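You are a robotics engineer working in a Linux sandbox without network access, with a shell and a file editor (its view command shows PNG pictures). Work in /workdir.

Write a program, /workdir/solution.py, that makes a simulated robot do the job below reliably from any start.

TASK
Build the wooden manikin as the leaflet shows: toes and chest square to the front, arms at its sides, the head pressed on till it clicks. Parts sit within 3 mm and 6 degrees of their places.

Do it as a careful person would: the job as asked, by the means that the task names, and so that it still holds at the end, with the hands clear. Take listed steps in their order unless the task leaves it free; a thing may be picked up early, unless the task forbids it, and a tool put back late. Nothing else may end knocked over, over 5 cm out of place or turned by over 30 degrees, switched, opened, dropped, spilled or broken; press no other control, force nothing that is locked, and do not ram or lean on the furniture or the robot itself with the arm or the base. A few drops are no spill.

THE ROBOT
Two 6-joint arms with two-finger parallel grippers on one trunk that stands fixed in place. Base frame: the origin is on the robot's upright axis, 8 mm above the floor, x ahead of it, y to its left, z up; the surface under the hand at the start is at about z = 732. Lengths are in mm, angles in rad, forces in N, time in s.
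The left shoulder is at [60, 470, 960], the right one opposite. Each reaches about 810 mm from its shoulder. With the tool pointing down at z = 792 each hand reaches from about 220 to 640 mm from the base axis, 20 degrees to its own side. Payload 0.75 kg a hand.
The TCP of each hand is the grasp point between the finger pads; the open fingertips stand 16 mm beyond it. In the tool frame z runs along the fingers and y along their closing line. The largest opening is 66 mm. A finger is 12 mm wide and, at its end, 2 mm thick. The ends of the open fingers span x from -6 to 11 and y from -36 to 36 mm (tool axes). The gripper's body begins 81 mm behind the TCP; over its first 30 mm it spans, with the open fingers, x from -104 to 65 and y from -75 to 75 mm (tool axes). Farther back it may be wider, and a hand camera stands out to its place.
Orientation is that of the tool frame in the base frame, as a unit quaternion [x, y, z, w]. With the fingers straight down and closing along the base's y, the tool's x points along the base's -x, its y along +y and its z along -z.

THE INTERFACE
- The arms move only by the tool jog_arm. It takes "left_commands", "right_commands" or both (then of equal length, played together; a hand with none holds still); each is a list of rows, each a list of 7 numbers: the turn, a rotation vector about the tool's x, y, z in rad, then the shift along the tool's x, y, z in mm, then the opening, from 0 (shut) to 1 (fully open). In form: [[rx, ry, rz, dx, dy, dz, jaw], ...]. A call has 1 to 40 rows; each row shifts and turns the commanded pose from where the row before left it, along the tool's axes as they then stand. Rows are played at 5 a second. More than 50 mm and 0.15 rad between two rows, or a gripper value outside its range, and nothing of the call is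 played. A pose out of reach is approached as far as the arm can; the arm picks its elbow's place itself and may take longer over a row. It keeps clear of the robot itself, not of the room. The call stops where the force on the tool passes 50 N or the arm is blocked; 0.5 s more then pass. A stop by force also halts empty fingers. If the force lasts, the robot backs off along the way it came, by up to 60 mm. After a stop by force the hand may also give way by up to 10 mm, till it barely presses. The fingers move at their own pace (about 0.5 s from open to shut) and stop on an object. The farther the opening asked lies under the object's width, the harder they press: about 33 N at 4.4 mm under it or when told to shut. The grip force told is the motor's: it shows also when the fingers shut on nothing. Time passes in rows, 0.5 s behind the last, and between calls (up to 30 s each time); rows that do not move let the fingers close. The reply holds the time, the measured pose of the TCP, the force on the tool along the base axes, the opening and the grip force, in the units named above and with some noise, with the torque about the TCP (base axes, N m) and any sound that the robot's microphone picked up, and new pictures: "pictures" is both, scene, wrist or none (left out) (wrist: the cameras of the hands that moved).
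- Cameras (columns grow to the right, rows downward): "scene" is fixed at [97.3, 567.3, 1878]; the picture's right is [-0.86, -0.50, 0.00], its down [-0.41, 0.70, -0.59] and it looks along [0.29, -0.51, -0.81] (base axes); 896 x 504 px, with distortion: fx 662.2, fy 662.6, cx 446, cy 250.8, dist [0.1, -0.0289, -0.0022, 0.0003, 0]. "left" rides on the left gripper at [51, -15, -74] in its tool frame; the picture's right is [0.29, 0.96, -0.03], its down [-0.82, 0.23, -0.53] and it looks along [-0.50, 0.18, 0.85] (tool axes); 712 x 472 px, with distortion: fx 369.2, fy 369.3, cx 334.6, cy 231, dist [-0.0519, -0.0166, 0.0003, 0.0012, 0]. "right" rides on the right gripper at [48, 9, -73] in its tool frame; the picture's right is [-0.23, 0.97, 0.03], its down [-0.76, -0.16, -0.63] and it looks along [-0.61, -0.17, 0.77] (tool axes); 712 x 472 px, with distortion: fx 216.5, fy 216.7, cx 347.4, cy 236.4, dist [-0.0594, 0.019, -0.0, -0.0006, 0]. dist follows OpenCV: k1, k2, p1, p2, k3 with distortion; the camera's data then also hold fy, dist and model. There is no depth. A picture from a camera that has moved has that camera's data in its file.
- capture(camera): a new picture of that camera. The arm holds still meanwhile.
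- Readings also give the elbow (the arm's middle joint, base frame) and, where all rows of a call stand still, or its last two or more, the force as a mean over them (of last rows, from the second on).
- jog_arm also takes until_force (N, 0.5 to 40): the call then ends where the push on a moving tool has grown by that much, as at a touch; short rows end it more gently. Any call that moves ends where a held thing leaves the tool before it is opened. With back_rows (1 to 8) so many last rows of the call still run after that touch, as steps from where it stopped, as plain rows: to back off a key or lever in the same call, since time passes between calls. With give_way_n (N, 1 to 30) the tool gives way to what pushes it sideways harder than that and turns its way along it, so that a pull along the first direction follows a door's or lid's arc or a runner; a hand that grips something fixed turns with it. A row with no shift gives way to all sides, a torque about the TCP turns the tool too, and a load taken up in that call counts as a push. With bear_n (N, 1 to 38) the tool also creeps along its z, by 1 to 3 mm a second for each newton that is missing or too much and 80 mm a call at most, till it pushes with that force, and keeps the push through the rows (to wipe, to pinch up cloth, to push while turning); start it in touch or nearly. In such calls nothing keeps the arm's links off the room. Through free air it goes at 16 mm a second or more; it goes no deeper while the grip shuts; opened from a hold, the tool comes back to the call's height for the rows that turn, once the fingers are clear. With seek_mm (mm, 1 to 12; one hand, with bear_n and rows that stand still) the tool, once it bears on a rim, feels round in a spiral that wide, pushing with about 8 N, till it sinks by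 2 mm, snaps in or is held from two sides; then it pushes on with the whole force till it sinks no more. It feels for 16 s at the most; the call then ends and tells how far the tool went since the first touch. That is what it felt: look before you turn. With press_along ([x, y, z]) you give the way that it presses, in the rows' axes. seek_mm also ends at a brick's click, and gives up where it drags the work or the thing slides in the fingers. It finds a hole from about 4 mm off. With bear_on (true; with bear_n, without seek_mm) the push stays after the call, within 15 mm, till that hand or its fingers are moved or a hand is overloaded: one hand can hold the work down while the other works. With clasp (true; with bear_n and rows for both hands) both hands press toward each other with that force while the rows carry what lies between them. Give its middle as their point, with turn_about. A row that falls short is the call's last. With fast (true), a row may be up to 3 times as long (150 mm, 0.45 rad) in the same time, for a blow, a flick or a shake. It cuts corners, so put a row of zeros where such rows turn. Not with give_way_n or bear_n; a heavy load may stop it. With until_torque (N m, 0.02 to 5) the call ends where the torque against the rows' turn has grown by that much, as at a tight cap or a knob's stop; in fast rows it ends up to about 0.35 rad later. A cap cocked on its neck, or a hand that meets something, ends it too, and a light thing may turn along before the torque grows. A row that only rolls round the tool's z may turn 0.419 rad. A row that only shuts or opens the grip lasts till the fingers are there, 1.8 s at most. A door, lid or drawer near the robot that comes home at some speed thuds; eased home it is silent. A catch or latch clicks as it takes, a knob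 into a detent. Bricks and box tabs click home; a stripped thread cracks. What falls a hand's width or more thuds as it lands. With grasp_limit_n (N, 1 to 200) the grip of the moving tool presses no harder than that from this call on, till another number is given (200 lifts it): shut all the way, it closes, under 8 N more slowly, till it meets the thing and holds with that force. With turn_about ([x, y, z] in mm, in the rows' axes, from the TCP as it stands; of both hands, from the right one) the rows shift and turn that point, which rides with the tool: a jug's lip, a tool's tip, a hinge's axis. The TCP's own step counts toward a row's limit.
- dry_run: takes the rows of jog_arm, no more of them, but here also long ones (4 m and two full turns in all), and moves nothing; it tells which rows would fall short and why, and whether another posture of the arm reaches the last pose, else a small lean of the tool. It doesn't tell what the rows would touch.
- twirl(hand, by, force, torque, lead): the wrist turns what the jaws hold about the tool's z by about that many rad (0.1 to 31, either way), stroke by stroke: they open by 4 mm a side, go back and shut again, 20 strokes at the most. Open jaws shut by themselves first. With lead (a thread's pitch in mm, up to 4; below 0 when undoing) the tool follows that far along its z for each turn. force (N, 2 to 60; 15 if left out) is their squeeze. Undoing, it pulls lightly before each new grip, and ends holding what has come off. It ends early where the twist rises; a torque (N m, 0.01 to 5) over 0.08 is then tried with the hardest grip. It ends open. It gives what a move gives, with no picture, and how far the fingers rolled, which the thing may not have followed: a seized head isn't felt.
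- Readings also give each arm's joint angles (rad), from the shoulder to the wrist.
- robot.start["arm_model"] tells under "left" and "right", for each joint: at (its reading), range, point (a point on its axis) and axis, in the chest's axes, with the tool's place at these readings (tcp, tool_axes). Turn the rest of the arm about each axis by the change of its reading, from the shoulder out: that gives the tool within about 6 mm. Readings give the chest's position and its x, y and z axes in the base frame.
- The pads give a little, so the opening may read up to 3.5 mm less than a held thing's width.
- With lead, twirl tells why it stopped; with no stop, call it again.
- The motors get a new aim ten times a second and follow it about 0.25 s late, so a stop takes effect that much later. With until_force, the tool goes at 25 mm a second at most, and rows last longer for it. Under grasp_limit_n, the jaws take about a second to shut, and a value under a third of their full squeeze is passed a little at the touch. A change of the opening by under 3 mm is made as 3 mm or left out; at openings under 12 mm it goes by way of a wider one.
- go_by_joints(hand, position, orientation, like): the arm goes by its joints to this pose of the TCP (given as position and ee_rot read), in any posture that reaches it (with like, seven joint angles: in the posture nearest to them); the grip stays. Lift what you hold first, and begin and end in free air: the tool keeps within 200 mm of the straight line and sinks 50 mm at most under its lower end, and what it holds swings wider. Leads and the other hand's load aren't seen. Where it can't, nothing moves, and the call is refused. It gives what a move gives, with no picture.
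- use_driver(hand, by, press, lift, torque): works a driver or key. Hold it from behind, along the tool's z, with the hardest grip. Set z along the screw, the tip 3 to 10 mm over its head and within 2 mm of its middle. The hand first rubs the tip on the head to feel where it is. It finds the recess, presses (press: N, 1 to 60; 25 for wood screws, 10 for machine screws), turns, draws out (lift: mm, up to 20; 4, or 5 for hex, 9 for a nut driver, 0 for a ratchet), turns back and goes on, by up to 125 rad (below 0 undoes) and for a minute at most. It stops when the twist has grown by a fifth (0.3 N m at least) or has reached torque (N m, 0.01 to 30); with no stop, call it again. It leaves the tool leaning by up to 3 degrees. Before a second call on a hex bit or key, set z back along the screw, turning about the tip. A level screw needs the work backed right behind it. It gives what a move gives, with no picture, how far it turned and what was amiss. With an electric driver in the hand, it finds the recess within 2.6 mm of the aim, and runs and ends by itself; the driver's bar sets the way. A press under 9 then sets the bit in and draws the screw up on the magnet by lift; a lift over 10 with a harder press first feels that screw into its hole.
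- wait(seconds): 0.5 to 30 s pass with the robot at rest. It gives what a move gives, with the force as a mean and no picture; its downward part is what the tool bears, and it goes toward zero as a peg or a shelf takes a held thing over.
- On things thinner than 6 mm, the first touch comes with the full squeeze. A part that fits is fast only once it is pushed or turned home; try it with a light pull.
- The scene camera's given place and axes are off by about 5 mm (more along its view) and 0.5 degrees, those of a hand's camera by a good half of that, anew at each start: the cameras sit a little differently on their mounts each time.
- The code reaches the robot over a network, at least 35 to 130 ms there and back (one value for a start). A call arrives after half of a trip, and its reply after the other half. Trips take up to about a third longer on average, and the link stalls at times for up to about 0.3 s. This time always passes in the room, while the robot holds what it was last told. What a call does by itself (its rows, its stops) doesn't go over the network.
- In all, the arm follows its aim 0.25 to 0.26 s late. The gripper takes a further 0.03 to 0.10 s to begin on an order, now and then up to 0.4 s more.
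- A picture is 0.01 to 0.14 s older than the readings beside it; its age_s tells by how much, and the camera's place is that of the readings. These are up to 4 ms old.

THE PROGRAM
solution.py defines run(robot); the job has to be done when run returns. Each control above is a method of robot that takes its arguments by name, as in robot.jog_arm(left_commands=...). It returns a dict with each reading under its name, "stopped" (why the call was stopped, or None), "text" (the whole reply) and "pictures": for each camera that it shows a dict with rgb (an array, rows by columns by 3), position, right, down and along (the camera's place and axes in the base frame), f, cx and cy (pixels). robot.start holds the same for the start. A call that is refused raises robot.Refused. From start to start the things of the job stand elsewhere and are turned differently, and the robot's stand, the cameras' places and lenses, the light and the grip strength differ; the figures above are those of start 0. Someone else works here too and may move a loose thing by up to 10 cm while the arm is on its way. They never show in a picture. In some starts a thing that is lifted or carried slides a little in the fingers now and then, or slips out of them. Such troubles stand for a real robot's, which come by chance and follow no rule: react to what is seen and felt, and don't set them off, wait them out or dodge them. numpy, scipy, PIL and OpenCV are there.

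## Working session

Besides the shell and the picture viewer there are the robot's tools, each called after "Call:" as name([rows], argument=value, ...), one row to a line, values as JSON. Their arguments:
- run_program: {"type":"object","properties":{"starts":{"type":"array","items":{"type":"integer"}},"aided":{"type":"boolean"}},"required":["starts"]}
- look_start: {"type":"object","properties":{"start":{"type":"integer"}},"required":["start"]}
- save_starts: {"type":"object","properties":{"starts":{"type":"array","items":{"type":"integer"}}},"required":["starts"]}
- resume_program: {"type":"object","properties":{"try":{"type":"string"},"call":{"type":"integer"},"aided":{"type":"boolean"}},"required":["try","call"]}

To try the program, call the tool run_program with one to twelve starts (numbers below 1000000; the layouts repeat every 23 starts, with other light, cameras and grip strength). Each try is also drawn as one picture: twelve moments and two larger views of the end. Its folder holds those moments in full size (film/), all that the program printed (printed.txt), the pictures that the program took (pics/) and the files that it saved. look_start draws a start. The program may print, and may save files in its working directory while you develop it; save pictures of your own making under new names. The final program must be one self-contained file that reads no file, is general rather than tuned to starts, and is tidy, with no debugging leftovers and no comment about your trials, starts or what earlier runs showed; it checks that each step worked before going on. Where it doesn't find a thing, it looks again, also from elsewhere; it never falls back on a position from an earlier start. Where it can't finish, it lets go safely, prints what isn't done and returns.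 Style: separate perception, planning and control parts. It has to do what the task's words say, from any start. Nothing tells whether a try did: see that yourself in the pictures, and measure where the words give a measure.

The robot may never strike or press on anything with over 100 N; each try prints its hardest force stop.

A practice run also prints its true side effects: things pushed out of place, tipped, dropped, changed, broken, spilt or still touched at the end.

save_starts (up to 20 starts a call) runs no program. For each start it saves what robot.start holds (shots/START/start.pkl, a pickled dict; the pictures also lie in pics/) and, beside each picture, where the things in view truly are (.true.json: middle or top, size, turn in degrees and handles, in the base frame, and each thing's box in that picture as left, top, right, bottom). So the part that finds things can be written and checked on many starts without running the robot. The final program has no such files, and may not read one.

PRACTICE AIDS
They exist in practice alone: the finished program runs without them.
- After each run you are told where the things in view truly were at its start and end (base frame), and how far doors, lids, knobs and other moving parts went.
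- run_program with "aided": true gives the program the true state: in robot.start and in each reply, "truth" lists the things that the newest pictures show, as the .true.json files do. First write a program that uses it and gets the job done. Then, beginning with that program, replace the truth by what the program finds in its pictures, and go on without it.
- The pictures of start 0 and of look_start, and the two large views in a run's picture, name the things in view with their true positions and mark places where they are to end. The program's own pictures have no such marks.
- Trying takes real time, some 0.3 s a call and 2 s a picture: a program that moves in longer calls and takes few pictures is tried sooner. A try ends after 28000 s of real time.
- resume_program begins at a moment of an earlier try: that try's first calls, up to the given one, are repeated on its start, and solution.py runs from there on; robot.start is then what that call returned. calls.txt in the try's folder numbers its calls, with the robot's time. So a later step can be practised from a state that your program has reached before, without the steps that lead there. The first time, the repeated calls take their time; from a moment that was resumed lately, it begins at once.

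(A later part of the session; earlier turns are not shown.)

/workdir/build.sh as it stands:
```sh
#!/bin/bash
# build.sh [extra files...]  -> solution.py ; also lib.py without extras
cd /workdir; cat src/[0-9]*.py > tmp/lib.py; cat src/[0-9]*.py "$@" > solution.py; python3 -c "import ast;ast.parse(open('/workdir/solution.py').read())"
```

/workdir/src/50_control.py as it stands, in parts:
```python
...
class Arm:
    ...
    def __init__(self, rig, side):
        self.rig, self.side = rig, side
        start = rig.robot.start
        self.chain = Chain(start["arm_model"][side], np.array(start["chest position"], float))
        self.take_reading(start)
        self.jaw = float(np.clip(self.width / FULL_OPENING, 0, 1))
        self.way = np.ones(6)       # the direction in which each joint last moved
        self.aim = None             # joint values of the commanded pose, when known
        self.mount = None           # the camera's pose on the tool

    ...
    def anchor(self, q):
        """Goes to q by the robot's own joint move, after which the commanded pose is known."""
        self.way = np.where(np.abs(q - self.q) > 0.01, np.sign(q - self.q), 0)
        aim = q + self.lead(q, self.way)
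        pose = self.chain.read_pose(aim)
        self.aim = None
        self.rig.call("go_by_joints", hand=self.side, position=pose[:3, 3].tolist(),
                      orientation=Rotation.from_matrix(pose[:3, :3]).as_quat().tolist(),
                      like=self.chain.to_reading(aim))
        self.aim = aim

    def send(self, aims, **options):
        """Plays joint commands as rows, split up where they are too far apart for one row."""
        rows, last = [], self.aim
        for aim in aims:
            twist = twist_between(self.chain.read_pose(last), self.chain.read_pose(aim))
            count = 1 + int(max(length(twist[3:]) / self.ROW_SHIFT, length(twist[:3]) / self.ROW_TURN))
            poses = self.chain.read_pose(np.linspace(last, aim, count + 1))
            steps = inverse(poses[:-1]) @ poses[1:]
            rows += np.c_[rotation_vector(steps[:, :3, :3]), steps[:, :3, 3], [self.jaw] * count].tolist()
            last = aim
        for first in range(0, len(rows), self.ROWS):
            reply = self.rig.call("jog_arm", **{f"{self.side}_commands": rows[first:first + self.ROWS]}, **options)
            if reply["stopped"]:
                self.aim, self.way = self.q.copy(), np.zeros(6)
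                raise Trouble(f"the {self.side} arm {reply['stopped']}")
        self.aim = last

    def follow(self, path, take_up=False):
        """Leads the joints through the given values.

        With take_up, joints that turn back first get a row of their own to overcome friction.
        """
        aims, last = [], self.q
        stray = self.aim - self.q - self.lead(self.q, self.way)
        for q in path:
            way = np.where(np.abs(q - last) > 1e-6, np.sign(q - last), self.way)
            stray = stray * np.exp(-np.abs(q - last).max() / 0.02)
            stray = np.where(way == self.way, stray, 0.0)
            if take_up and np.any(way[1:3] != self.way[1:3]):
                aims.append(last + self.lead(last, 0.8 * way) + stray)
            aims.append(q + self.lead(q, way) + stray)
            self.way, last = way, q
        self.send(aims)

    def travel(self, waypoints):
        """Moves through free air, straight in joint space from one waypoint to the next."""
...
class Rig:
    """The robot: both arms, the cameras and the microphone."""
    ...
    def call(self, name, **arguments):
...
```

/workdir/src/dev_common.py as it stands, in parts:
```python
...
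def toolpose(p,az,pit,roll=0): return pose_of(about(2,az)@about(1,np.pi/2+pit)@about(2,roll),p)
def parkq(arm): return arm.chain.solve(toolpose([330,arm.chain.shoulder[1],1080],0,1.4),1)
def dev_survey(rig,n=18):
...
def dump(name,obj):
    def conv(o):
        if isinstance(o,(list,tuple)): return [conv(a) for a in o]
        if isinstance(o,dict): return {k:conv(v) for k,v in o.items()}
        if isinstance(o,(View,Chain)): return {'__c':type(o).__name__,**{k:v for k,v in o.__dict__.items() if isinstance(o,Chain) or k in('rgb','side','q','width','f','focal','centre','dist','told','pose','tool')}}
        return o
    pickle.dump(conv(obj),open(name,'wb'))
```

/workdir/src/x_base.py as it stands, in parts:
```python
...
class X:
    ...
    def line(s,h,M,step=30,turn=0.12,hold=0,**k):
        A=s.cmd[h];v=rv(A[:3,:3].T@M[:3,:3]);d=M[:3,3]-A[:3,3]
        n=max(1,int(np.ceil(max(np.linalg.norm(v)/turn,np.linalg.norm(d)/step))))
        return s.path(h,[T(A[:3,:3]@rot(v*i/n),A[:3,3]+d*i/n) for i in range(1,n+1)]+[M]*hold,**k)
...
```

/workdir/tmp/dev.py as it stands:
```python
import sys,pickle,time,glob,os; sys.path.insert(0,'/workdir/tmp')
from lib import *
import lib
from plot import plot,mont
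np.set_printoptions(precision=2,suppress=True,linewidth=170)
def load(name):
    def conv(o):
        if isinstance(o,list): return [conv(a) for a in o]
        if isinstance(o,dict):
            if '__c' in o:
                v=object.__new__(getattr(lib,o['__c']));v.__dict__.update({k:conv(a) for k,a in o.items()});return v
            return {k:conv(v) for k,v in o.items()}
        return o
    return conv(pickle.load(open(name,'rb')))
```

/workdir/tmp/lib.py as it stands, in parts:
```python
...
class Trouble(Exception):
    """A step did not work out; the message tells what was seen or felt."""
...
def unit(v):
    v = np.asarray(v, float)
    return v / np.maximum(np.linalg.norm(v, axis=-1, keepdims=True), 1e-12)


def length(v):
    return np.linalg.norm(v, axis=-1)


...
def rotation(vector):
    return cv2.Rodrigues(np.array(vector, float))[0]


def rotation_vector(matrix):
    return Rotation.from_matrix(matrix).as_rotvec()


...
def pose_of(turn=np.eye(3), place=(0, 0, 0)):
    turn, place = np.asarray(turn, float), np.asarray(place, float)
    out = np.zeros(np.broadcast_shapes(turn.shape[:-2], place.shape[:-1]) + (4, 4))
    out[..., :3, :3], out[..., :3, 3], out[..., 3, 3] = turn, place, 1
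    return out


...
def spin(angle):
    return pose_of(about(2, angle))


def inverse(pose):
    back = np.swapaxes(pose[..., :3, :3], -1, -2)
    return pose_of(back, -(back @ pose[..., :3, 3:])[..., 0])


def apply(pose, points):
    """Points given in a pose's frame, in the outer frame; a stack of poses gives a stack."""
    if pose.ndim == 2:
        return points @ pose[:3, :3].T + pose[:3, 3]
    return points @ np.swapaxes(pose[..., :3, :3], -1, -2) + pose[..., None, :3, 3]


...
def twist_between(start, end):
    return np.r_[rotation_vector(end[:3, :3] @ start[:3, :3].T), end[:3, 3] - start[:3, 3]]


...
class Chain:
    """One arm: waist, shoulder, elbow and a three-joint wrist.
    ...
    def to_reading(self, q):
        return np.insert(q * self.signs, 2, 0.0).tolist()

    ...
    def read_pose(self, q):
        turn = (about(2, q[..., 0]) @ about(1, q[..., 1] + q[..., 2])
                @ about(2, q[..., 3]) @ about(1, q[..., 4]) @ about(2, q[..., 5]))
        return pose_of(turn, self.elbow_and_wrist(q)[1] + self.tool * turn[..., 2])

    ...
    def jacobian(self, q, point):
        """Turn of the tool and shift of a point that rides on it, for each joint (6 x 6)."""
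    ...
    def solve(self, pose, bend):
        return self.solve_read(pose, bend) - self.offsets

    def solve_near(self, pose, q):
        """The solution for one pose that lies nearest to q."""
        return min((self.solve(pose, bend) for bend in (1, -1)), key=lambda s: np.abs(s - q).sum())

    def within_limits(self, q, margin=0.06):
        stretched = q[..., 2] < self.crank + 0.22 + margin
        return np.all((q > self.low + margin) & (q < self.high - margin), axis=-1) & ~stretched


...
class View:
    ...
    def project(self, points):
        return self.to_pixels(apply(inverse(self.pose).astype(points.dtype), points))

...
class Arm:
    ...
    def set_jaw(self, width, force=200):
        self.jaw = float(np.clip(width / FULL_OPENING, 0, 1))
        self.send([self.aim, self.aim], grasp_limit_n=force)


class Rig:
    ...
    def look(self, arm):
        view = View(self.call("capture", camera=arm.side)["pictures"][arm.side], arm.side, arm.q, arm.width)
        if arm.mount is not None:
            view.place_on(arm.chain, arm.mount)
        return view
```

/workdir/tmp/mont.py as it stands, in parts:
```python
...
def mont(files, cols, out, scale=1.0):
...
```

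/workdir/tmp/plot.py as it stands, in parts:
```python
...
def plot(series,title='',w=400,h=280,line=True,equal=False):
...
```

View /workdir/start0/pics/000_scene.png

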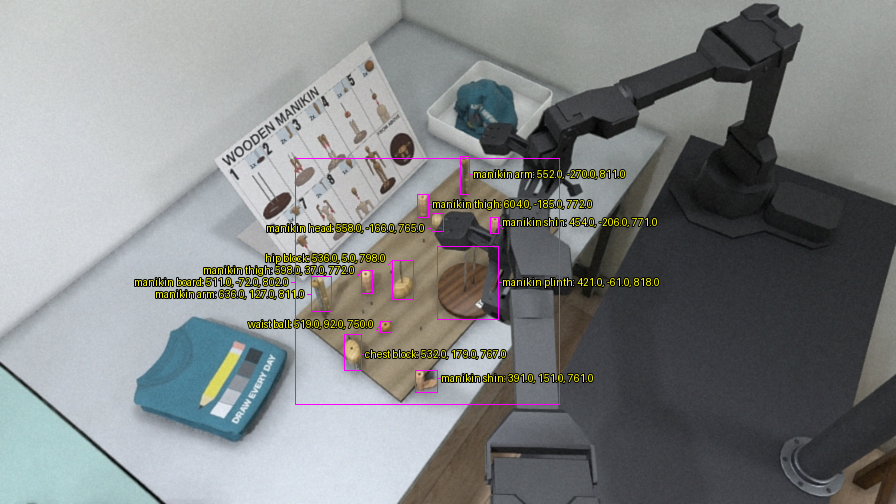

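```bash
cd /workdir && python3 - <<'E'
import re
s=open('src/50_control.py').read()
old=s[s.index('    def send(self'):s.index('    def follow(self')]
new='''    def send(self, aims, **options):
        """Plays joint commands as rows, rounded as the robot rounds them."""
        rows = []
        for aim in aims:
            twist = twist_between(self.command, self.chain.read_pose(aim))
            count = 1 + int(max(length(twist[3:]) / self.ROW_SHIFT, length(twist[:3]) / self.ROW_TURN))
            for pose in self.chain.read_pose(np.linspace(self.aim, aim, count + 1)[1:]):
                step = inverse(self.command) @ pose
                turn, move = rotation_vector(step[:3, :3]).round(3), step[:3, 3].round(1)
                rows.append([*turn.tolist(), *move.tolist(), self.jaw])
                self.command = self.command @ pose_of(rotation(turn), move)
            self.aim = aim
        for first in range(0, len(rows), self.ROWS):
            reply = self.rig.call("jog_arm", **{f"{self.side}_commands": rows[first:first + self.ROWS]}, **options)
            if reply["stopped"]:
                self.aim, self.command, self.way = self.q.copy(), self.chain.read_pose(self.q), np.zeros(6)
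                raise Trouble(f"the {self.side} arm {reply['stopped']}")

'''
s=s.replace(old,new)
s=s.replace('''                      like=self.chain.to_reading(aim))
        self.aim = aim
''','''                      like=self.chain.to_reading(aim))
        self.aim, self.command = aim, pose
''')
s=s.replace('''        self.aim = None             # joint values of the commanded pose, when known
''','''        self.command = None         # the commanded pose, when known
        self.aim = None             # its joint values
''')
open('src/50_control.py','w').write(s)
E
cat > src/e8.py <<'E'
def run(robot):
    rig=Rig(robot)
    for arm in rig.arms.values(): arm.anchor(parkq(arm))
    r=rig.arms['right'];data=[]
    q0=r.chain.solve(toolpose([400,-150,1030],1.2,.9),1)
    for name,v,d,rows in[('all',[1,1,-1,1,1,1],.2,1),('all',[1,1,-1,1,1,1],.5,1),('all',[1,1,-1,1,1,1],1,1),('all',[1,1,-1,1,1,1],3,1),('q0',[1,0,0,0,0,0],.5,1),('q4',[0,0,0,0,1,0],1,1)]:
        v=np.array(v,float)
        r.travel([q0-.05*v]);r.travel([q0])
        for i in range(40):
            r.send([r.aim+v*d*1e-3*(k+1)/rows for k in range(rows)])
            data.append((f'{name} {d} {rows}',r.aim.copy(),r.q.copy(),r.force,r.command,r.pose,r.chain.solve_near(r.command,r.q)))
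    dump('data.pkl',data)
E
./build.sh src/dev_common.py src/e8.py
```

```text
(no output)
```

Call:
run_program(starts=[0])

```text
start 0: the program ran to its end; ended at 200 s after 254 calls; force stops 0; side effects: none; picture: runs/013_start0/film.png
truly, at the start (base frame, mm): manikin plinth middle [421.0, -61.0, 818.0], turned -104.0 degrees; manikin shin middle [391.0, 151.0, 761.0], turned -43.0 degrees; manikin thigh middle [598.0, 37.0, 772.0], turned 158.0 degrees; manikin shin middle [454.0, -206.0, 771.0], turned 115.0 degrees; manikin thigh middle [604.0, -185.0, 772.0], turned 153.0 degrees; hip block middle [536.0, 5.0, 798.0], turned 74.0 degrees; waist ball middle [519.0, 92.0, 750.0], turned -75.0 degrees; chest block middle [532.0, 179.0, 767.0], turned -41.0 degrees; manikin arm middle [636.0, 127.0, 811.0], turned -99.0 degrees; manikin arm middle [552.0, -270.0, 811.0], turned -99.0 degrees; manikin head middle [558.0, -166.0, 765.0], turned 160.0 degrees; manikin board middle [511.0, -72.0, 802.0], turned -99.0 degrees
truly, at the end (base frame, mm): manikin plinth middle [421.0, -61.0, 818.0], turned -104.0 degrees; manikin shin middle [391.0, 151.0, 761.0], turned -43.0 degrees; manikin thigh middle [598.0, 37.0, 772.0], turned 158.0 degrees; manikin shin middle [454.0, -206.0, 771.0], turned 115.0 degrees; manikin thigh middle [604.0, -185.0, 772.0], turned 153.0 degrees; hip block middle [536.0, 5.0, 798.0], turned 74.0 degrees; waist ball middle [519.0, 92.0, 750.0], turned -75.0 degrees; chest block middle [532.0, 179.0, 767.0], turned -41.0 degrees; manikin arm middle [636.0, 127.0, 811.0], turned -99.0 degrees; manikin arm middle [552.0, -270.0, 811.0], turned -99.0 degrees; manikin head middle [558.0, -166.0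, 765.0], turned 160.0 degrees; manikin board middle [511.0, -72.0, 802.0], turned -99.0 degrees
```

```bash
cd /workdir && cat > tmp/a1.py <<'E'
from dev import *
D=load(sys.argv[1]);ims=[]
names=list(dict.fromkeys(d[0] for d in D))
for n in names:
    d=[x for x in D if x[0]==n]
    A=np.array([x[6] for x in d]);Q=np.array([x[2] for x in d])
    E=np.array([twist_between(x[4],x[5]) for x in d]);E-=E[0]
    ims.append(plot([(range(len(d)),(Q[:,j]-Q[0,j])*1e3) for j in range(6)],n,330,230))
    ims.append(plot([(range(len(d)),E[:,3+j]) for j in range(3)],'pos err',330,230))
mont(ims,4,'/workdir/tmp/m1.png')
E
cd tmp && python3 a1.py ../runs/013_start0/data.pkl
```

```text
(no output)
```

View /workdir/tmp/m1.png

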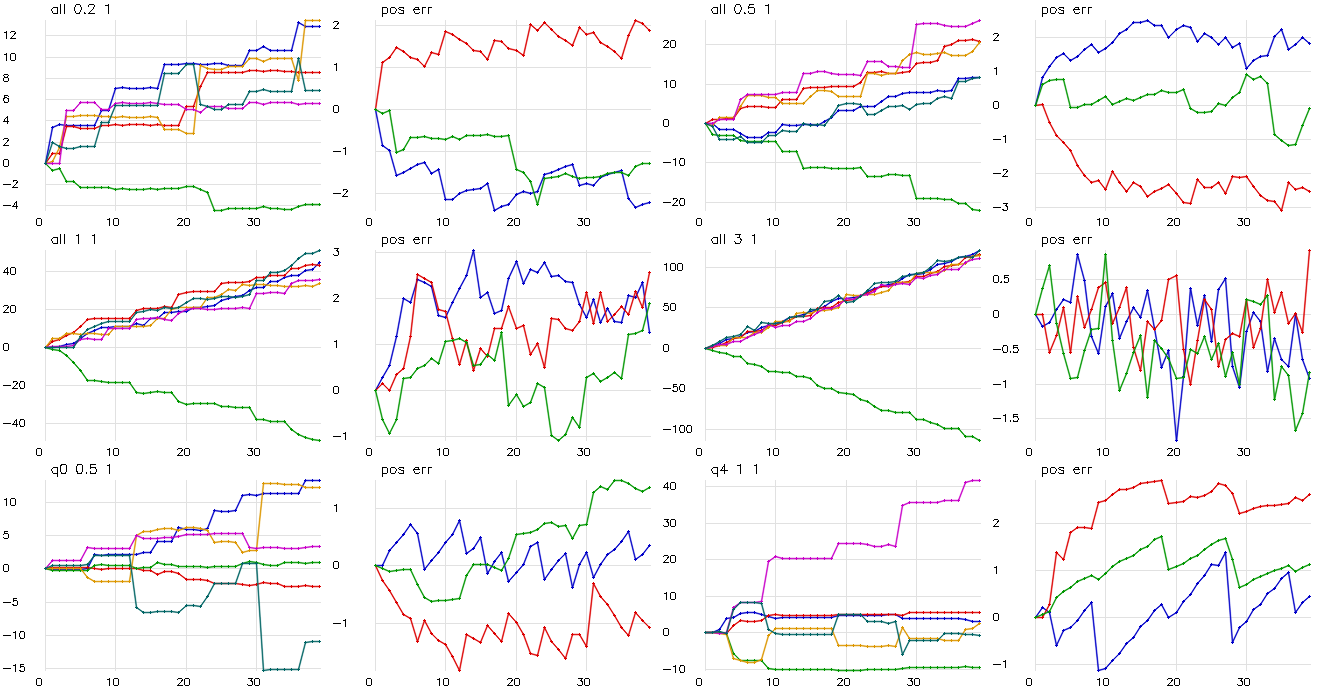

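```bash
cd /workdir/tmp && cat > a2.py <<'E'
from dev import *
D=load(sys.argv[1])
names=list(dict.fromkeys(d[0] for d in D))
np.set_printoptions(precision=4)
for n in ['q0 0.5 1','q4 1 1','all 0.2 1']:
    d=[x for x in D if x[0]==n]
    Q=np.array([x[2] for x in d]);R=Rotation.from_matrix([x[4][:3,:3] for x in d]);P=np.array([x[4][:3,3] for x in d])
    print(n,Q[0],'jumps',np.nonzero(np.abs(np.diff(Q,axis=0)).max(1)>1.4e-3)[0]+1)
    for nm,V in[('rv',R.as_rotvec()),('quat',R.as_quat()),('eul',R.as_euler('xyz')),('deg',R.as_euler('xyz',degrees=True)/100),('pos',P/100)]:
        print('  ',nm,np.nonzero(np.abs(np.diff(V.round(2),axis=0)).max(1)>0)[0]+1)
E
python3 a2.py ../runs/013_start0/data.pkl
```

```text
q0 0.5 1 [ 0.6116  0.0276  1.7917  0.4914  0.8049 -0.8416] jumps [ 6  7 13 16 19 23 24 28 29 31 37]
   rv [18 19 34 37]
   quat [5]
   eul [13 34]
   deg [21]
   pos [ 1  4  7 10 13 16 19 22 25 28 32 34 38]
q4 1 1 [ 0.6042  0.026   1.7888  0.4981  0.8134 -0.8457] jumps [ 3  4  5  9 10 19 23 28 29 34 37]
   rv [ 5  6 12 25 29 38]
   quat [ 1  6 28]
   eul [ 2 12 13 20 28 33]
   deg [12 18 24]
   pos [ 3  8  9 12 15 21 24 26 30 32 36 37]
all 0.2 1 [ 0.6039  0.0263  1.7838  0.4949  0.8143 -0.8394] jumps [ 1  3  8 10 17 20 22 24 36 37]
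   rv [19]
   quat [19]
   eul [ 8 19 30 38]
   deg [ 8 24 30]
   pos [ 5  7 14 23 24 31 39]
```

```bash
cd /workdir && cat > src/e8.py <<'E'
def run(robot):
    rig=Rig(robot)
    for arm in rig.arms.values(): arm.anchor(parkq(arm))
    r=rig.arms['right'];data=[]
    q0=r.chain.solve(toolpose([400,-150,1030],1.2,.9),1)
    for name,row in[('ry',[0,.001,0,0,0,0]),('rz',[0,0,.001,0,0,0]),('rz4',[0,0,.0004,0,0,0]),('x',[0,0,0,.2,0,0]),('y',[0,0,0,0,.2,0]),('y1',[0,0,0,0,1,0]),('y3',[0,0,0,0,3,0]),('x2',[0,0,0,-2,0,0])]:
        r.anchor(q0);C=r.command
        for i in range(50):
            rig.call('jog_arm',right_commands=[row+[1]])
            C=C@pose_of(rotation(row[:3]),row[3:])
            F=[]
            for k in range(4):
                rep=rig.call('wait',seconds=.5);F.append(rep['right_wrist_torque']+rep['right_ft_force'] if isinstance(rep['right_ft_force'],list) else np.r_[rep['right_wrist_torque'],rep['right_ft_force']])
            F=np.mean(F,0)*[1,1,1,1e-3,1e-3,1e-3]
            data.append((name,r.chain.solve_near(C,r.q),r.q.copy(),r.chain.jacobian(r.q,r.pose[:3,3]).T@F,C,r.pose))
    print(rep['text'])
    dump('data.pkl',data)
E
./build.sh src/dev_common.py src/e8.py
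cat > tmp/a1.py <<'E'
from dev import *
D=load(sys.argv[1]);ims=[]
names=list(dict.fromkeys(d[0] for d in D))
for n in names:
    d=[x for x in D if x[0]==n]
    A=np.array([x[1] for x in d]);Q=np.array([x[2] for x in d]);T=np.array([x[3] for x in d])
    E=np.array([twist_between(x[4],x[5]) for x in d]);E-=E[0]
    ims.append(plot([(range(len(d)),(A[:,j]-Q[:,j]-A[0,j]+Q[0,j])*1e3) for j in range(6)],n+' cmd-q',330,200))
    ims.append(plot([(range(len(d)),T[0,j]-T[:,j]) for j in range(6)],'torque',330,200))
mont(ims,4,'/workdir/tmp/m1.png')
E
```

```text
(no output)
```

Call:
run_program(starts=[0])

```text
start 0: the program ran to its end; ended at 1975 s after 2010 calls; force stops 0; side effects: none; picture: runs/014_start0/film.png
truly, at the start (base frame, mm): manikin plinth middle [421.0, -61.0, 818.0], turned -104.0 degrees; manikin shin middle [391.0, 151.0, 761.0], turned -43.0 degrees; manikin thigh middle [598.0, 37.0, 772.0], turned 158.0 degrees; manikin shin middle [454.0, -206.0, 771.0], turned 115.0 degrees; manikin thigh middle [604.0, -185.0, 772.0], turned 153.0 degrees; hip block middle [536.0, 5.0, 798.0], turned 74.0 degrees; waist ball middle [519.0, 92.0, 750.0], turned -75.0 degrees; chest block middle [532.0, 179.0, 767.0], turned -41.0 degrees; manikin arm middle [636.0, 127.0, 811.0], turned -99.0 degrees; manikin arm middle [552.0, -270.0, 811.0], turned -99.0 degrees; manikin head middle [558.0, -166.0, 765.0], turned 160.0 degrees; manikin board middle [511.0, -72.0, 802.0], turned -99.0 degrees
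truly, at the end (base frame, mm): manikin plinth middle [421.0, -61.0, 818.0], turned -104.0 degrees; manikin shin middle [391.0, 151.0, 761.0], turned -43.0 degrees; manikin thigh middle [598.0, 37.0, 772.0], turned 158.0 degrees; manikin shin middle [454.0, -206.0, 771.0], turned 115.0 degrees; manikin thigh middle [604.0, -185.0, 772.0], turned 153.0 degrees; hip block middle [536.0, 5.0, 798.0], turned 74.0 degrees; waist ball middle [519.0, 92.0, 750.0], turned -75.0 degrees; chest block middle [532.0, 179.0, 767.0], turned -41.0 degrees; manikin arm middle [636.0, 127.0, 811.0], turned -99.0 degrees; manikin arm middle [552.0, -270.0, 811.0], turned -99.0 degrees; manikin head middle [558.0, -166.0, 765.0], turned 160.0 degrees; manikin board middle [511.0, -72.0, 802.0], turned -99.0 degrees
time_s: 1975.2
left_position: [329.3, 470.7, 1078.8]
left_ee_rot: [0.0, 0.996, -0.002, 0.084]
left_ft_force: [2.2, 0.4, -0.7]
left_mean force: [2.07, -0.22, 0.22]
left_wrist_torque: [-0.01, 0.02, 0.01]
left_grip_width: 65.9
left_gripper_force: 0.1
left_joint angles: [-0.005, -0.405, 0.0, 1.922, 0.003, 1.457, -0.009]
left_elbow: [-4.1, 470.0, 1259.1]
right_position: [429.7, -79.0, 1091.2]
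right_ee_rot: [-0.534, 0.779, 0.184, 0.27]
right_ft_force: [-5.2, -4.4, -2.5]
right_mean force: [-5.02, -4.32, -3.15]
right_wrist_torque: [0.13, -0.1, -0.03]
right_grip_width: 65.9
right_gripper_force: 0.1
right_joint angles: [0.703, 0.23, 0.0, 1.309, 0.351, 1.026, -0.592]
right_elbow: [156.1, -388.0, 1239.1]
chest position: [-0.2, 0.1, 959.9]
chest axes: [[1.0, 0.0, 0.0], [0.0, 1.0, 0.0], [0.0, 0.0, 1.0]]
```

```bash
cd /workdir/tmp && python3 a1.py ../runs/014_start0/data.pkl
```

```text
(no output)
```

View /workdir/tmp/m1.png

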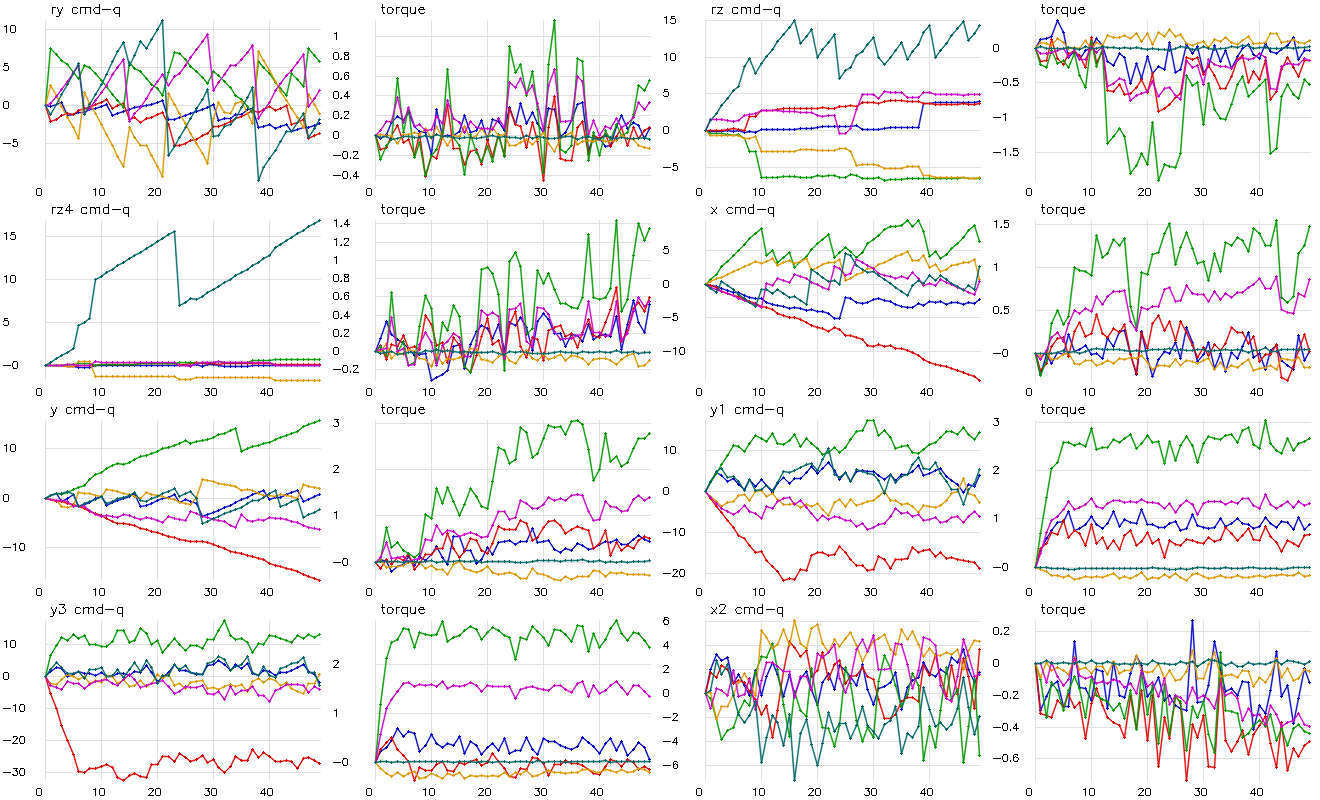

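```bash
cd /workdir && sed -i 's/rotation_vector(step\[:3, :3\]).round(3)/rotation_vector(step[:3, :3]).round(4)/' src/50_control.py && cat > src/e8.py <<'E'
def run(robot):
    rig=Rig(robot)
    for arm in rig.arms.values(): arm.anchor(parkq(arm))
    r=rig.arms['right'];data=[]
    q0=r.chain.solve(toolpose([400,-150,1030],1.2,.9),1)
    for name,v,d in[('all',[1,1,-1,1,1,1],.3),('all',[1,1,-1,1,1,1],1),('all',[1,1,-1,1,1,1],3),('q4',[0,0,0,0,1,0],1)]:
        v=np.array(v,float)
        r.travel([q0-.05*v]);r.travel([q0]);aim=r.aim.copy();t=time.time()
        for i in range(40):
            aim=aim+v*d*1e-3;pose=r.chain.read_pose(aim)
            rep=rig.call("go_by_joints", hand='right', position=pose[:3, 3].tolist(),orientation=Rotation.from_matrix(pose[:3, :3]).as_quat().tolist(),like=r.chain.to_reading(aim))
            data.append((f'{name} {d}',aim.copy(),r.q.copy(),np.r_[twist_between(pose,r.pose)[3:],0,0,0]))
        r.aim,r.command=aim,pose
        print(rep['time_s'],time.time()-t)
    print(rep['text'][:200])
    dump('data.pkl',data)
E
./build.sh src/dev_common.py src/e8.py
```

```text
(no output)
```

Call:
run_program(starts=[0])

```text
start 0: the program ran to its end; ended at 135 s after 170 calls; force stops 0; side effects: none; picture: runs/015_start0/film.png
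truly, at the start (base frame, mm): manikin plinth middle [421.0, -61.0, 818.0], turned -104.0 degrees; manikin shin middle [391.0, 151.0, 761.0], turned -43.0 degrees; manikin thigh middle [598.0, 37.0, 772.0], turned 158.0 degrees; manikin shin middle [454.0, -206.0, 771.0], turned 115.0 degrees; manikin thigh middle [604.0, -185.0, 772.0], turned 153.0 degrees; hip block middle [536.0, 5.0, 798.0], turned 74.0 degrees; waist ball middle [519.0, 92.0, 750.0], turned -75.0 degrees; chest block middle [532.0, 179.0, 767.0], turned -41.0 degrees; manikin arm middle [636.0, 127.0, 811.0], turned -99.0 degrees; manikin arm middle [552.0, -270.0, 811.0], turned -99.0 degrees; manikin head middle [558.0, -166.0, 765.0], turned 160.0 degrees; manikin board middle [511.0, -72.0, 802.0], turned -99.0 degrees
truly, at the end (base frame, mm): manikin plinth middle [421.0, -61.0, 818.0], turned -104.0 degrees; manikin shin middle [391.0, 151.0, 761.0], turned -43.0 degrees; manikin thigh middle [598.0, 37.0, 772.0], turned 158.0 degrees; manikin shin middle [454.0, -206.0, 771.0], turned 115.0 degrees; manikin thigh middle [604.0, -185.0, 772.0], turned 153.0 degrees; hip block middle [536.0, 5.0, 798.0], turned 74.0 degrees; waist ball middle [519.0, 92.0, 750.0], turned -75.0 degrees; chest block middle [532.0, 179.0, 767.0], turned -41.0 degrees; manikin arm middle [636.0, 127.0, 811.0], turned -99.0 degrees; manikin arm middle [552.0, -270.0, 811.0], turned -99.0 degrees; manikin head middle [558.0, -166.0, 765.0], turned 160.0 degrees; manikin board middle [511.0, -72.0, 802.0], turned -99.0 degrees
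38.2 18.710274696350098
70.2 18.02423405647278
102.3 18.77151584625244
134.7 17.817081212997437
time_s: 134.7
left_position: [330.8, 470.5, 1078.8]
left_ee_rot: [0.0, 0.996, 0.001, 0.084]
left_ft_force: [4.1, -0.1, 2.4]
left_wrist_torque: [-0.01, 0.06, -0.03]
left_grip_width: 65.9
left_gripper_f
```

```bash
cd /workdir/tmp && python3 a1.py ../runs/015_start0/data.pkl
```

```text
Traceback (most recent call last):
  File "/workdir/tmp/a1.py", line 7, in <module>
    E=np.array([twist_between(x[4],x[5]) for x in d]);E-=E[0]
                              ~^^^
IndexError: list index out of range
```

View /workdir/tmp/m1.png

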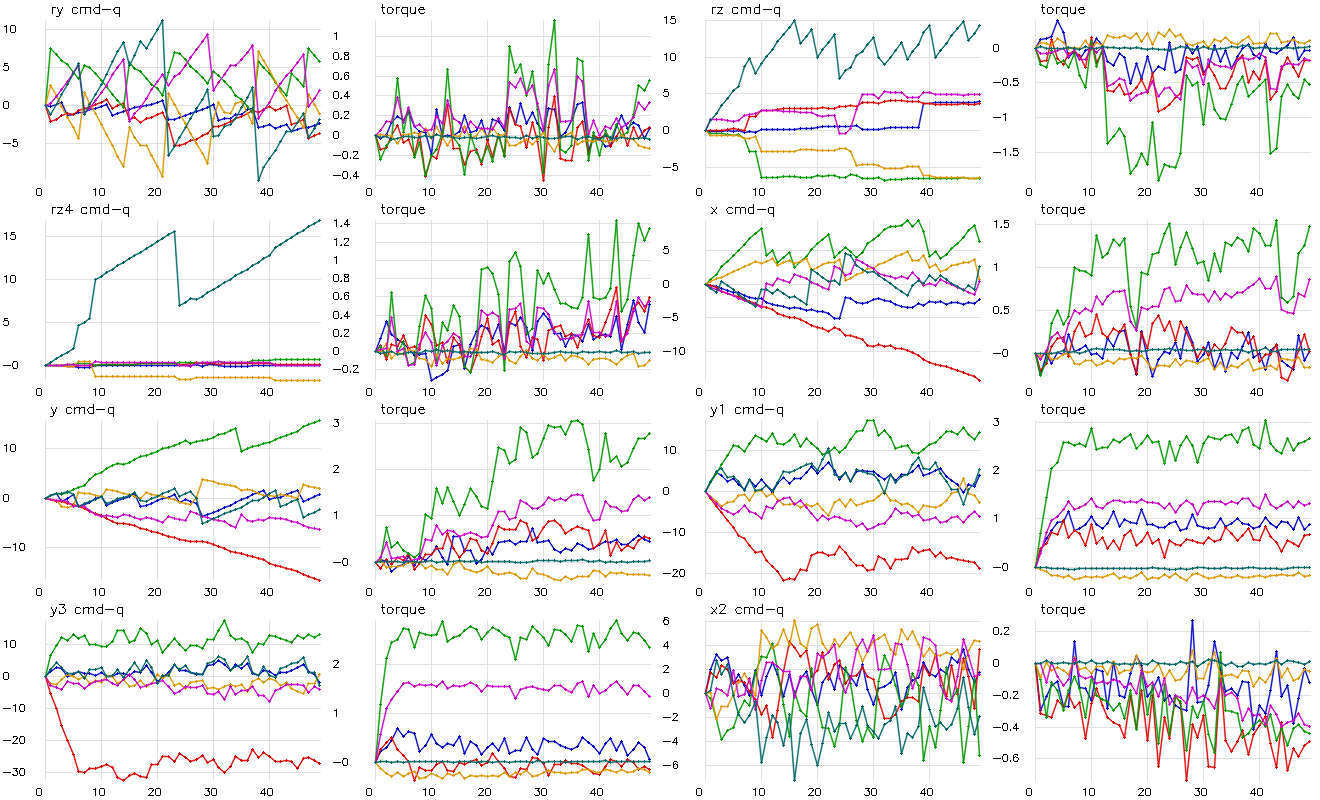

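```bash
cd /workdir/tmp && sed -i '/E=np.array/d' a1.py && python3 a1.py ../runs/015_start0/data.pkl
```

```text
(no output)
```

View /workdir/tmp/m1.png

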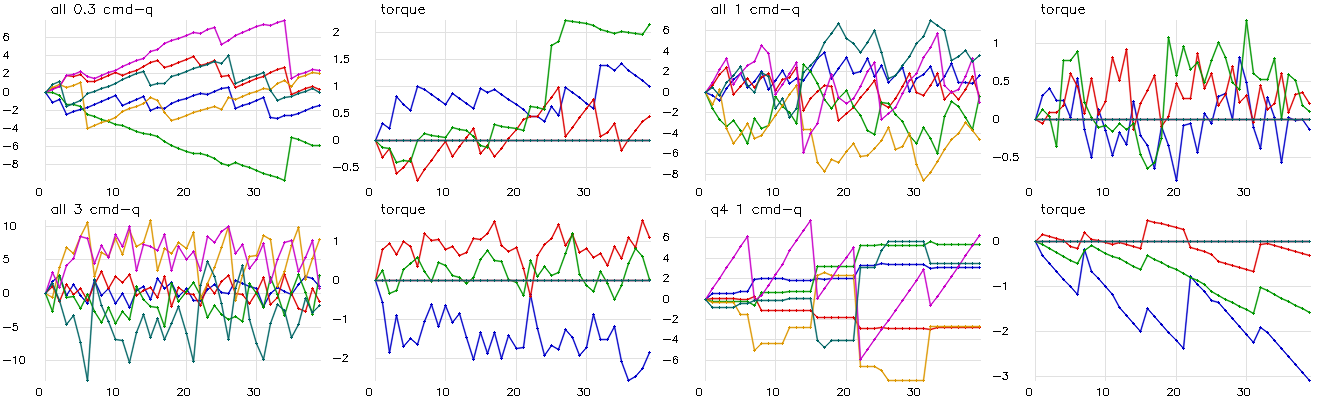

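```bash
cd /workdir/tmp && cat > a2.py <<'E'
from dev import *
D=load('../runs/015_start0/data.pkl')
st=pickle.load(open('../shots/0/start.pkl','rb'));ch=Chain(st['arm_model']['right'],np.array(st['chest position']))
np.set_printoptions(precision=1)
for n in ['q4 1','all 0.3']:
    d=[x for x in D if x[0]==n]
    Q=np.array([x[2] for x in d]);C=ch.read_pose(np.array([x[1] for x in d]));R=Rotation.from_matrix(C[:,:3,:3]);P=C[:,:3,3]
    J=np.nonzero(np.abs(np.diff(Q,axis=0)).max(1)>1.2e-3)[0]+1
    print(n,'jumps',J)
    M=ch.read_pose(Q)
    for j in J: print('   ',j,(Q[j]-Q[j-1])*1e3,twist_between(M[j-1],M[j])*[1e3,1e3,1e3,1,1,1])
    for nm,V in[('rv',R.as_rotvec()),('quat',R.as_quat()),('eul',R.as_euler('xyz')),('deg',R.as_euler('xyz',degrees=True)/100),('pos',P/100),('x',C[:,:3,0]),('y',C[:,:3,1]),('z',C[:,:3,2])]:
        print('  ',nm,[list(map(int,np.nonzero(np.diff(v.round(2)))[0]+1)) for v in V.T])
E
python3 a2.py
```

```text
q4 1 jumps [ 5  7  8 12 16 22 25 32]
    5 [-0.1  0.2  0.   1.2 -0.1 -0.4] [ 0.8  0.5 -0.1 -0.   0.1  0. ]
    7 [-1.2 -0.3  0.4  3.5  7.3 -0.3] [-0.3  7.6  1.5 -1.2 -0.4 -0.4]
    8 [-0.1  1.4 -1.3 -0.6  0.5  0.1] [-0.7  0.1  0.2  0.3  0.1 -0.2]
    12 [ 0.2 -0.  -0.1 -1.6 -0.4 -0.3] [-1.1 -1.4  0.6  0.1 -0.1 -0. ]
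    16 [-0.1  0.7 -2.5 -5.2  8.7  4.2] [-5.8  5.   1.8 -0.7 -0.7 -0.4]
    22 [-1.4  1.1 -2.1  9.  12.  -7.1] [ 1.4  9.5  7.7 -1.8  0.4  0. ]
    25 [-0.1 -0.1 -0.   0.4  0.1 -1.7] [ 0.  -0.9  1.2  0.   0.   0.1]
    32 [ 0.4  0.2 -0.3 -5.2  4.5  2.2] [-5.5  1.8  1.9 -0.5 -0.7 -0.7]
   rv [[6, 18, 31], [1, 19, 38], [10, 33]]
   quat [[11], [], [], [7, 29]]
   eul [[3, 11, 20, 34], [13, 28], []]
   deg [[11, 23], [17], []]
   pos [[1, 7, 12, 18, 24, 29, 35], [12, 35], [9, 22, 34]]
   x [[], [2, 28], [13, 32]]
   y [[16], [16, 39], [3, 20, 37]]
   z [[9, 21, 32], [8], [23]]
all 0.3 jumps [ 1  3  6 11 15 17 22 25 27 32 33 35]
    1 [ 1.5 -0.1 -0.2 -0.2  0.  -0.5] [-0.1 -0.7  1.9 -0.4  0.5  0.1]
    3 [ 1.9 -0.9  0.7  0.7 -0.9  3. ] [ 1.7  1.3 -1.  -0.7  0.6  0.2]
    6 [ 0.1  1.1  0.5  5.3  0.8 -0.5] [ 2.9  4.7 -0.4 -0.5  0.6 -0.4]
    11 [ 1.3  0.6 -0.2 -0.4 -0.1 -0.2] [-0.5 -0.1  1.5 -0.3  0.5 -0.2]
    15 [ 1.9 -0.1 -0.2 -0.3 -0.5  1.9] [ 0.5  0.3  0.2 -0.5  0.6  0.1]
    17 [ 0.4  1.1  0.2  1.7 -0.4  0.3] [ 0.8  1.9 -0.4 -0.2  0.4 -0.4]
    22 [ 0.1  1.2 -0.3  0.1  0.4  0. ] [-0.6  1.1  0.2  0.   0.1 -0.5]
    25 [-0.   2.   0.3  0.6  2.2  0.5] [-1.6  4.3  0.5 -0.4  0.  -1.2]
    27 [ 2.6  1.6 -0.6  0.5 -0.3  3.4] [ 0.6  2.8 -0.3 -0.6  1.1 -0.4]
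    32 [ 2.5 -0.1 -0.1  0.4  0.4  2.3] [ 0.7  1.8  0.8 -0.9  0.9  0.1]
    33 [ 0.4 -0.  -0.1 -0.4 -0.   1.4] [ 0.   0.5 -0.6 -0.1  0.1  0. ]
    35 [ 0.3  3.3 -5.   0.9  6.8  0.2] [-1.1  4.6  3.1 -0.2  0.7 -0.1]
   rv [[], [32], [13, 27]]
   quat [[], [], [27], [12]]
   eul [[4, 13, 26, 39], [], [18]]
   deg [[4, 16, 38], [], [21]]
   pos [[4, 15, 25, 36], [4, 9, 15, 21, 26, 32, 38], [29]]
   x [[24], [], []]
   y [[], [], [13, 29]]
   z [[10, 29], [], []]
```

```bash
cd /workdir && cut -c1-260 runs/011_start1/printed.txt | tail -30
```

```text
Traceback (most recent call last):
  File "solution.py", line 521, in call
    reply = getattr(self.robot, name)(**arguments)
Refused: it found no way there; nothing moved

The above exception was the direct cause of the following exception:

Traceback (most recent call last):
  File "solution.py", line 590, in run
    r.anchor(r.chain.solve(toolpose(rp,raz,rpit),1))
    ~~~~~~~~^^^^^^^^^^^^^^^^^^^^^^^^^^^^^^^^^^^^^^^^
  File "solution.py", line 411, in anchor
    self.rig.call("go_by_joints", hand=self.side, position=pose[:3, 3].tolist(),
    ~~~~~~~~~~~~~^^^^^^^^^^^^^^^^^^^^^^^^^^^^^^^^^^^^^^^^^^^^^^^^^^^^^^^^^^^^^^^
  File "solution.py", line 523, in call
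    raise Trouble(f"{name} was refused: {refusal}") from refusal
<run_path>.Trouble: go_by_joints was refused: it found no way there; nothing moved
```

```bash
cd /workdir && cat >> src/dev_common.py <<'E'
def lookq(arm,eye,at,rolls=np.linspace(-np.pi,np.pi,36),good=None):
    a=unit(np.array(at,float)-eye);dn=unit(np.cross(a,np.cross([0.01,0,-1],a)))
    C=pose_of(np.array([np.cross(dn,a),dn,a]).T,eye)@spin(np.array(rolls))@inverse(arm.mount)
    Q=np.concatenate([arm.chain.solve(C,b) for b in(1,-1)]);Q=Q[arm.chain.within_limits(Q)]
    Q=Q[np.abs(Q[:,4])>.25]
    if good is not None: Q=Q[good(Q)]
    if not len(Q): return None
    return Q[np.argmin(np.abs(Q[:,3])+.3*np.abs(Q[:,5]))]
E
cat > src/e7.py <<'E'
def run(robot):
    rig=Rig(robot);views,L=dev_survey(rig,20)
    l,r=rig.arms['left'],rig.arms['right']
    dump('survey.pkl',(views,L,{h:(a.chain,a.mount) for h,a in rig.arms.items()}))
    data=[]
    M=toolpose([400,-60,1010],1.0,0.05);q=r.chain.solve(M,-1);print(q)
    r.anchor(q)
    for eye,at,jaws,n in[([0,10,200],-25,(66,22),12),([0,30,330],-110,(66,),16),([0,160,200],-50,(44,0),8)]:
        ql=lookq(l,M[:3,3]+eye,M[:3,3]+at*M[:3,2]);print(ql)
        if ql is None: continue
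        try: l.anchor(ql)
        except Trouble as e: print(e);continue
        for jaw in jaws:
            r.set_jaw(jaw)
            for a in np.linspace(-3,3,n+1)[::1 if r.q[5]<0 else -1]:
                q[5]=a;r.travel([q.copy()]);data.append((rig.look(l),r.pose,r.width,r.q))
            dump('data.pkl',data)
E
./build.sh src/dev_common.py src/e7.py
```

```text
(no output)
```

Call:
run_program(starts=[0])

```text
start 0: the program ran to its end; ended at 245 s after 180 calls; force stops 0; side effects: none; picture: runs/016_start0/film.png
truly, at the start (base frame, mm): manikin plinth middle [421.0, -61.0, 818.0], turned -104.0 degrees; manikin shin middle [391.0, 151.0, 761.0], turned -43.0 degrees; manikin thigh middle [598.0, 37.0, 772.0], turned 158.0 degrees; manikin shin middle [454.0, -206.0, 771.0], turned 115.0 degrees; manikin thigh middle [604.0, -185.0, 772.0], turned 153.0 degrees; hip block middle [536.0, 5.0, 798.0], turned 74.0 degrees; waist ball middle [519.0, 92.0, 750.0], turned -75.0 degrees; chest block middle [532.0, 179.0, 767.0], turned -41.0 degrees; manikin arm middle [636.0, 127.0, 811.0], turned -99.0 degrees; manikin arm middle [552.0, -270.0, 811.0], turned -99.0 degrees; manikin head middle [558.0, -166.0, 765.0], turned 160.0 degrees; manikin board middle [511.0, -72.0, 802.0], turned -99.0 degrees
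truly, at the end (base frame, mm): manikin plinth middle [421.0, -61.0, 818.0], turned -104.0 degrees; manikin shin middle [391.0, 151.0, 761.0], turned -43.0 degrees; manikin thigh middle [598.0, 37.0, 772.0], turned 158.0 degrees; manikin shin middle [454.0, -206.0, 771.0], turned 115.0 degrees; manikin thigh middle [604.0, -185.0, 772.0], turned 153.0 degrees; hip block middle [536.0, 5.0, 798.0], turned 74.0 degrees; waist ball middle [519.0, 92.0, 750.0], turned -75.0 degrees; chest block middle [532.0, 179.0, 767.0], turned -41.0 degrees; manikin arm middle [636.0, 127.0, 811.0], turned -99.0 degrees; manikin arm middle [552.0, -270.0, 811.0], turned -99.0 degrees; manikin head middle [558.0, -166.0, 765.0], turned 160.0 degrees; manikin board middle [511.0, -72.0, 802.0], turned -99.0 degrees
[ 0.77  0.23  2.15 -0.16 -0.77  0.24]
[-1.    0.63  0.54 -0.02  1.38 -2.94]
None
[-0.92  0.42  0.75  0.    1.54  1.75]
```

```bash
cd /workdir/tmp && cat >> dev.py <<'E'
def ortho(view,origin,ex,ey,xr,yr,k=4,grid=10,gain=None):
    """picture of the plane through origin spanned by ex (right), ey (up)"""
    X,Y=np.meshgrid(np.arange(xr[0],xr[1],1/k),np.arange(yr[1],yr[0],-1/k))
    px=view.project(origin+X[...,None]*ex+Y[...,None]*ey).astype(np.float32)
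    im=cv2.remap(view.rgb[...,::-1].copy(),px[...,0],px[...,1],cv2.INTER_CUBIC)
    if gain: im=(255*(im/255.)**gain).astype(np.uint8)
    if grid:
        o=im.copy()
        for x in np.arange(np.ceil(xr[0]/grid),xr[1]/grid)*grid:
            cv2.line(o,(int((x-xr[0])*k),0),(int((x-xr[0])*k),9999),(255,255,0) if x else (0,0,255))
            if x%(2*grid)==0: cv2.putText(im,f'{x:g}',(int((x-xr[0])*k)+1,10),0,.33,(255,0,0))
        for y in np.arange(np.ceil(yr[0]/grid),yr[1]/grid)*grid:
            cv2.line(o,(0,int((yr[1]-y)*k)),(9999,int((yr[1]-y)*k)),(255,255,0) if y else (0,0,255))
            if y%(2*grid)==0: cv2.putText(im,f'{y:g}',(1,int((yr[1]-y)*k)-1),0,.33,(255,0,0))
        im=cv2.addWeighted(im,.75,o,.25,0)
    return im
E
cat > g1.py <<'E'
from dev import *
D=load('../runs/016_start0/data.pkl');ims=[]
def best(w,ax):
    c=[d for d in D if abs(d[2]-w)<4];return max(c,key=lambda d:unit(apply(inverse(d[1]),d[0].eye)[:2])@ax)
for w,ax in[(66,[1,0]),(22,[1,0]),(22,[0,1]),(22,[-1,0])]:
    v,P,ww,q=best(w,ax);print(ww,apply(inverse(P),v.eye))
    ims.append(ortho(v,P[:3,3]+P[:3,1]*11*ax[1],P[:3,2],P[:3,1] if ax[0] else P[:3,0],(-130,30),(-75,75),3.5,gain=.6))
mont(ims,2,'m1.png')
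E
python3 g1.py
```

```text
65.9 [201.39  14.57  -3.56]
22.1 [201.25  14.64  -2.16]
22.1 [ 44.47 197.47  -2.96]
22.1 [-197.44  -41.42   -1.94]
```

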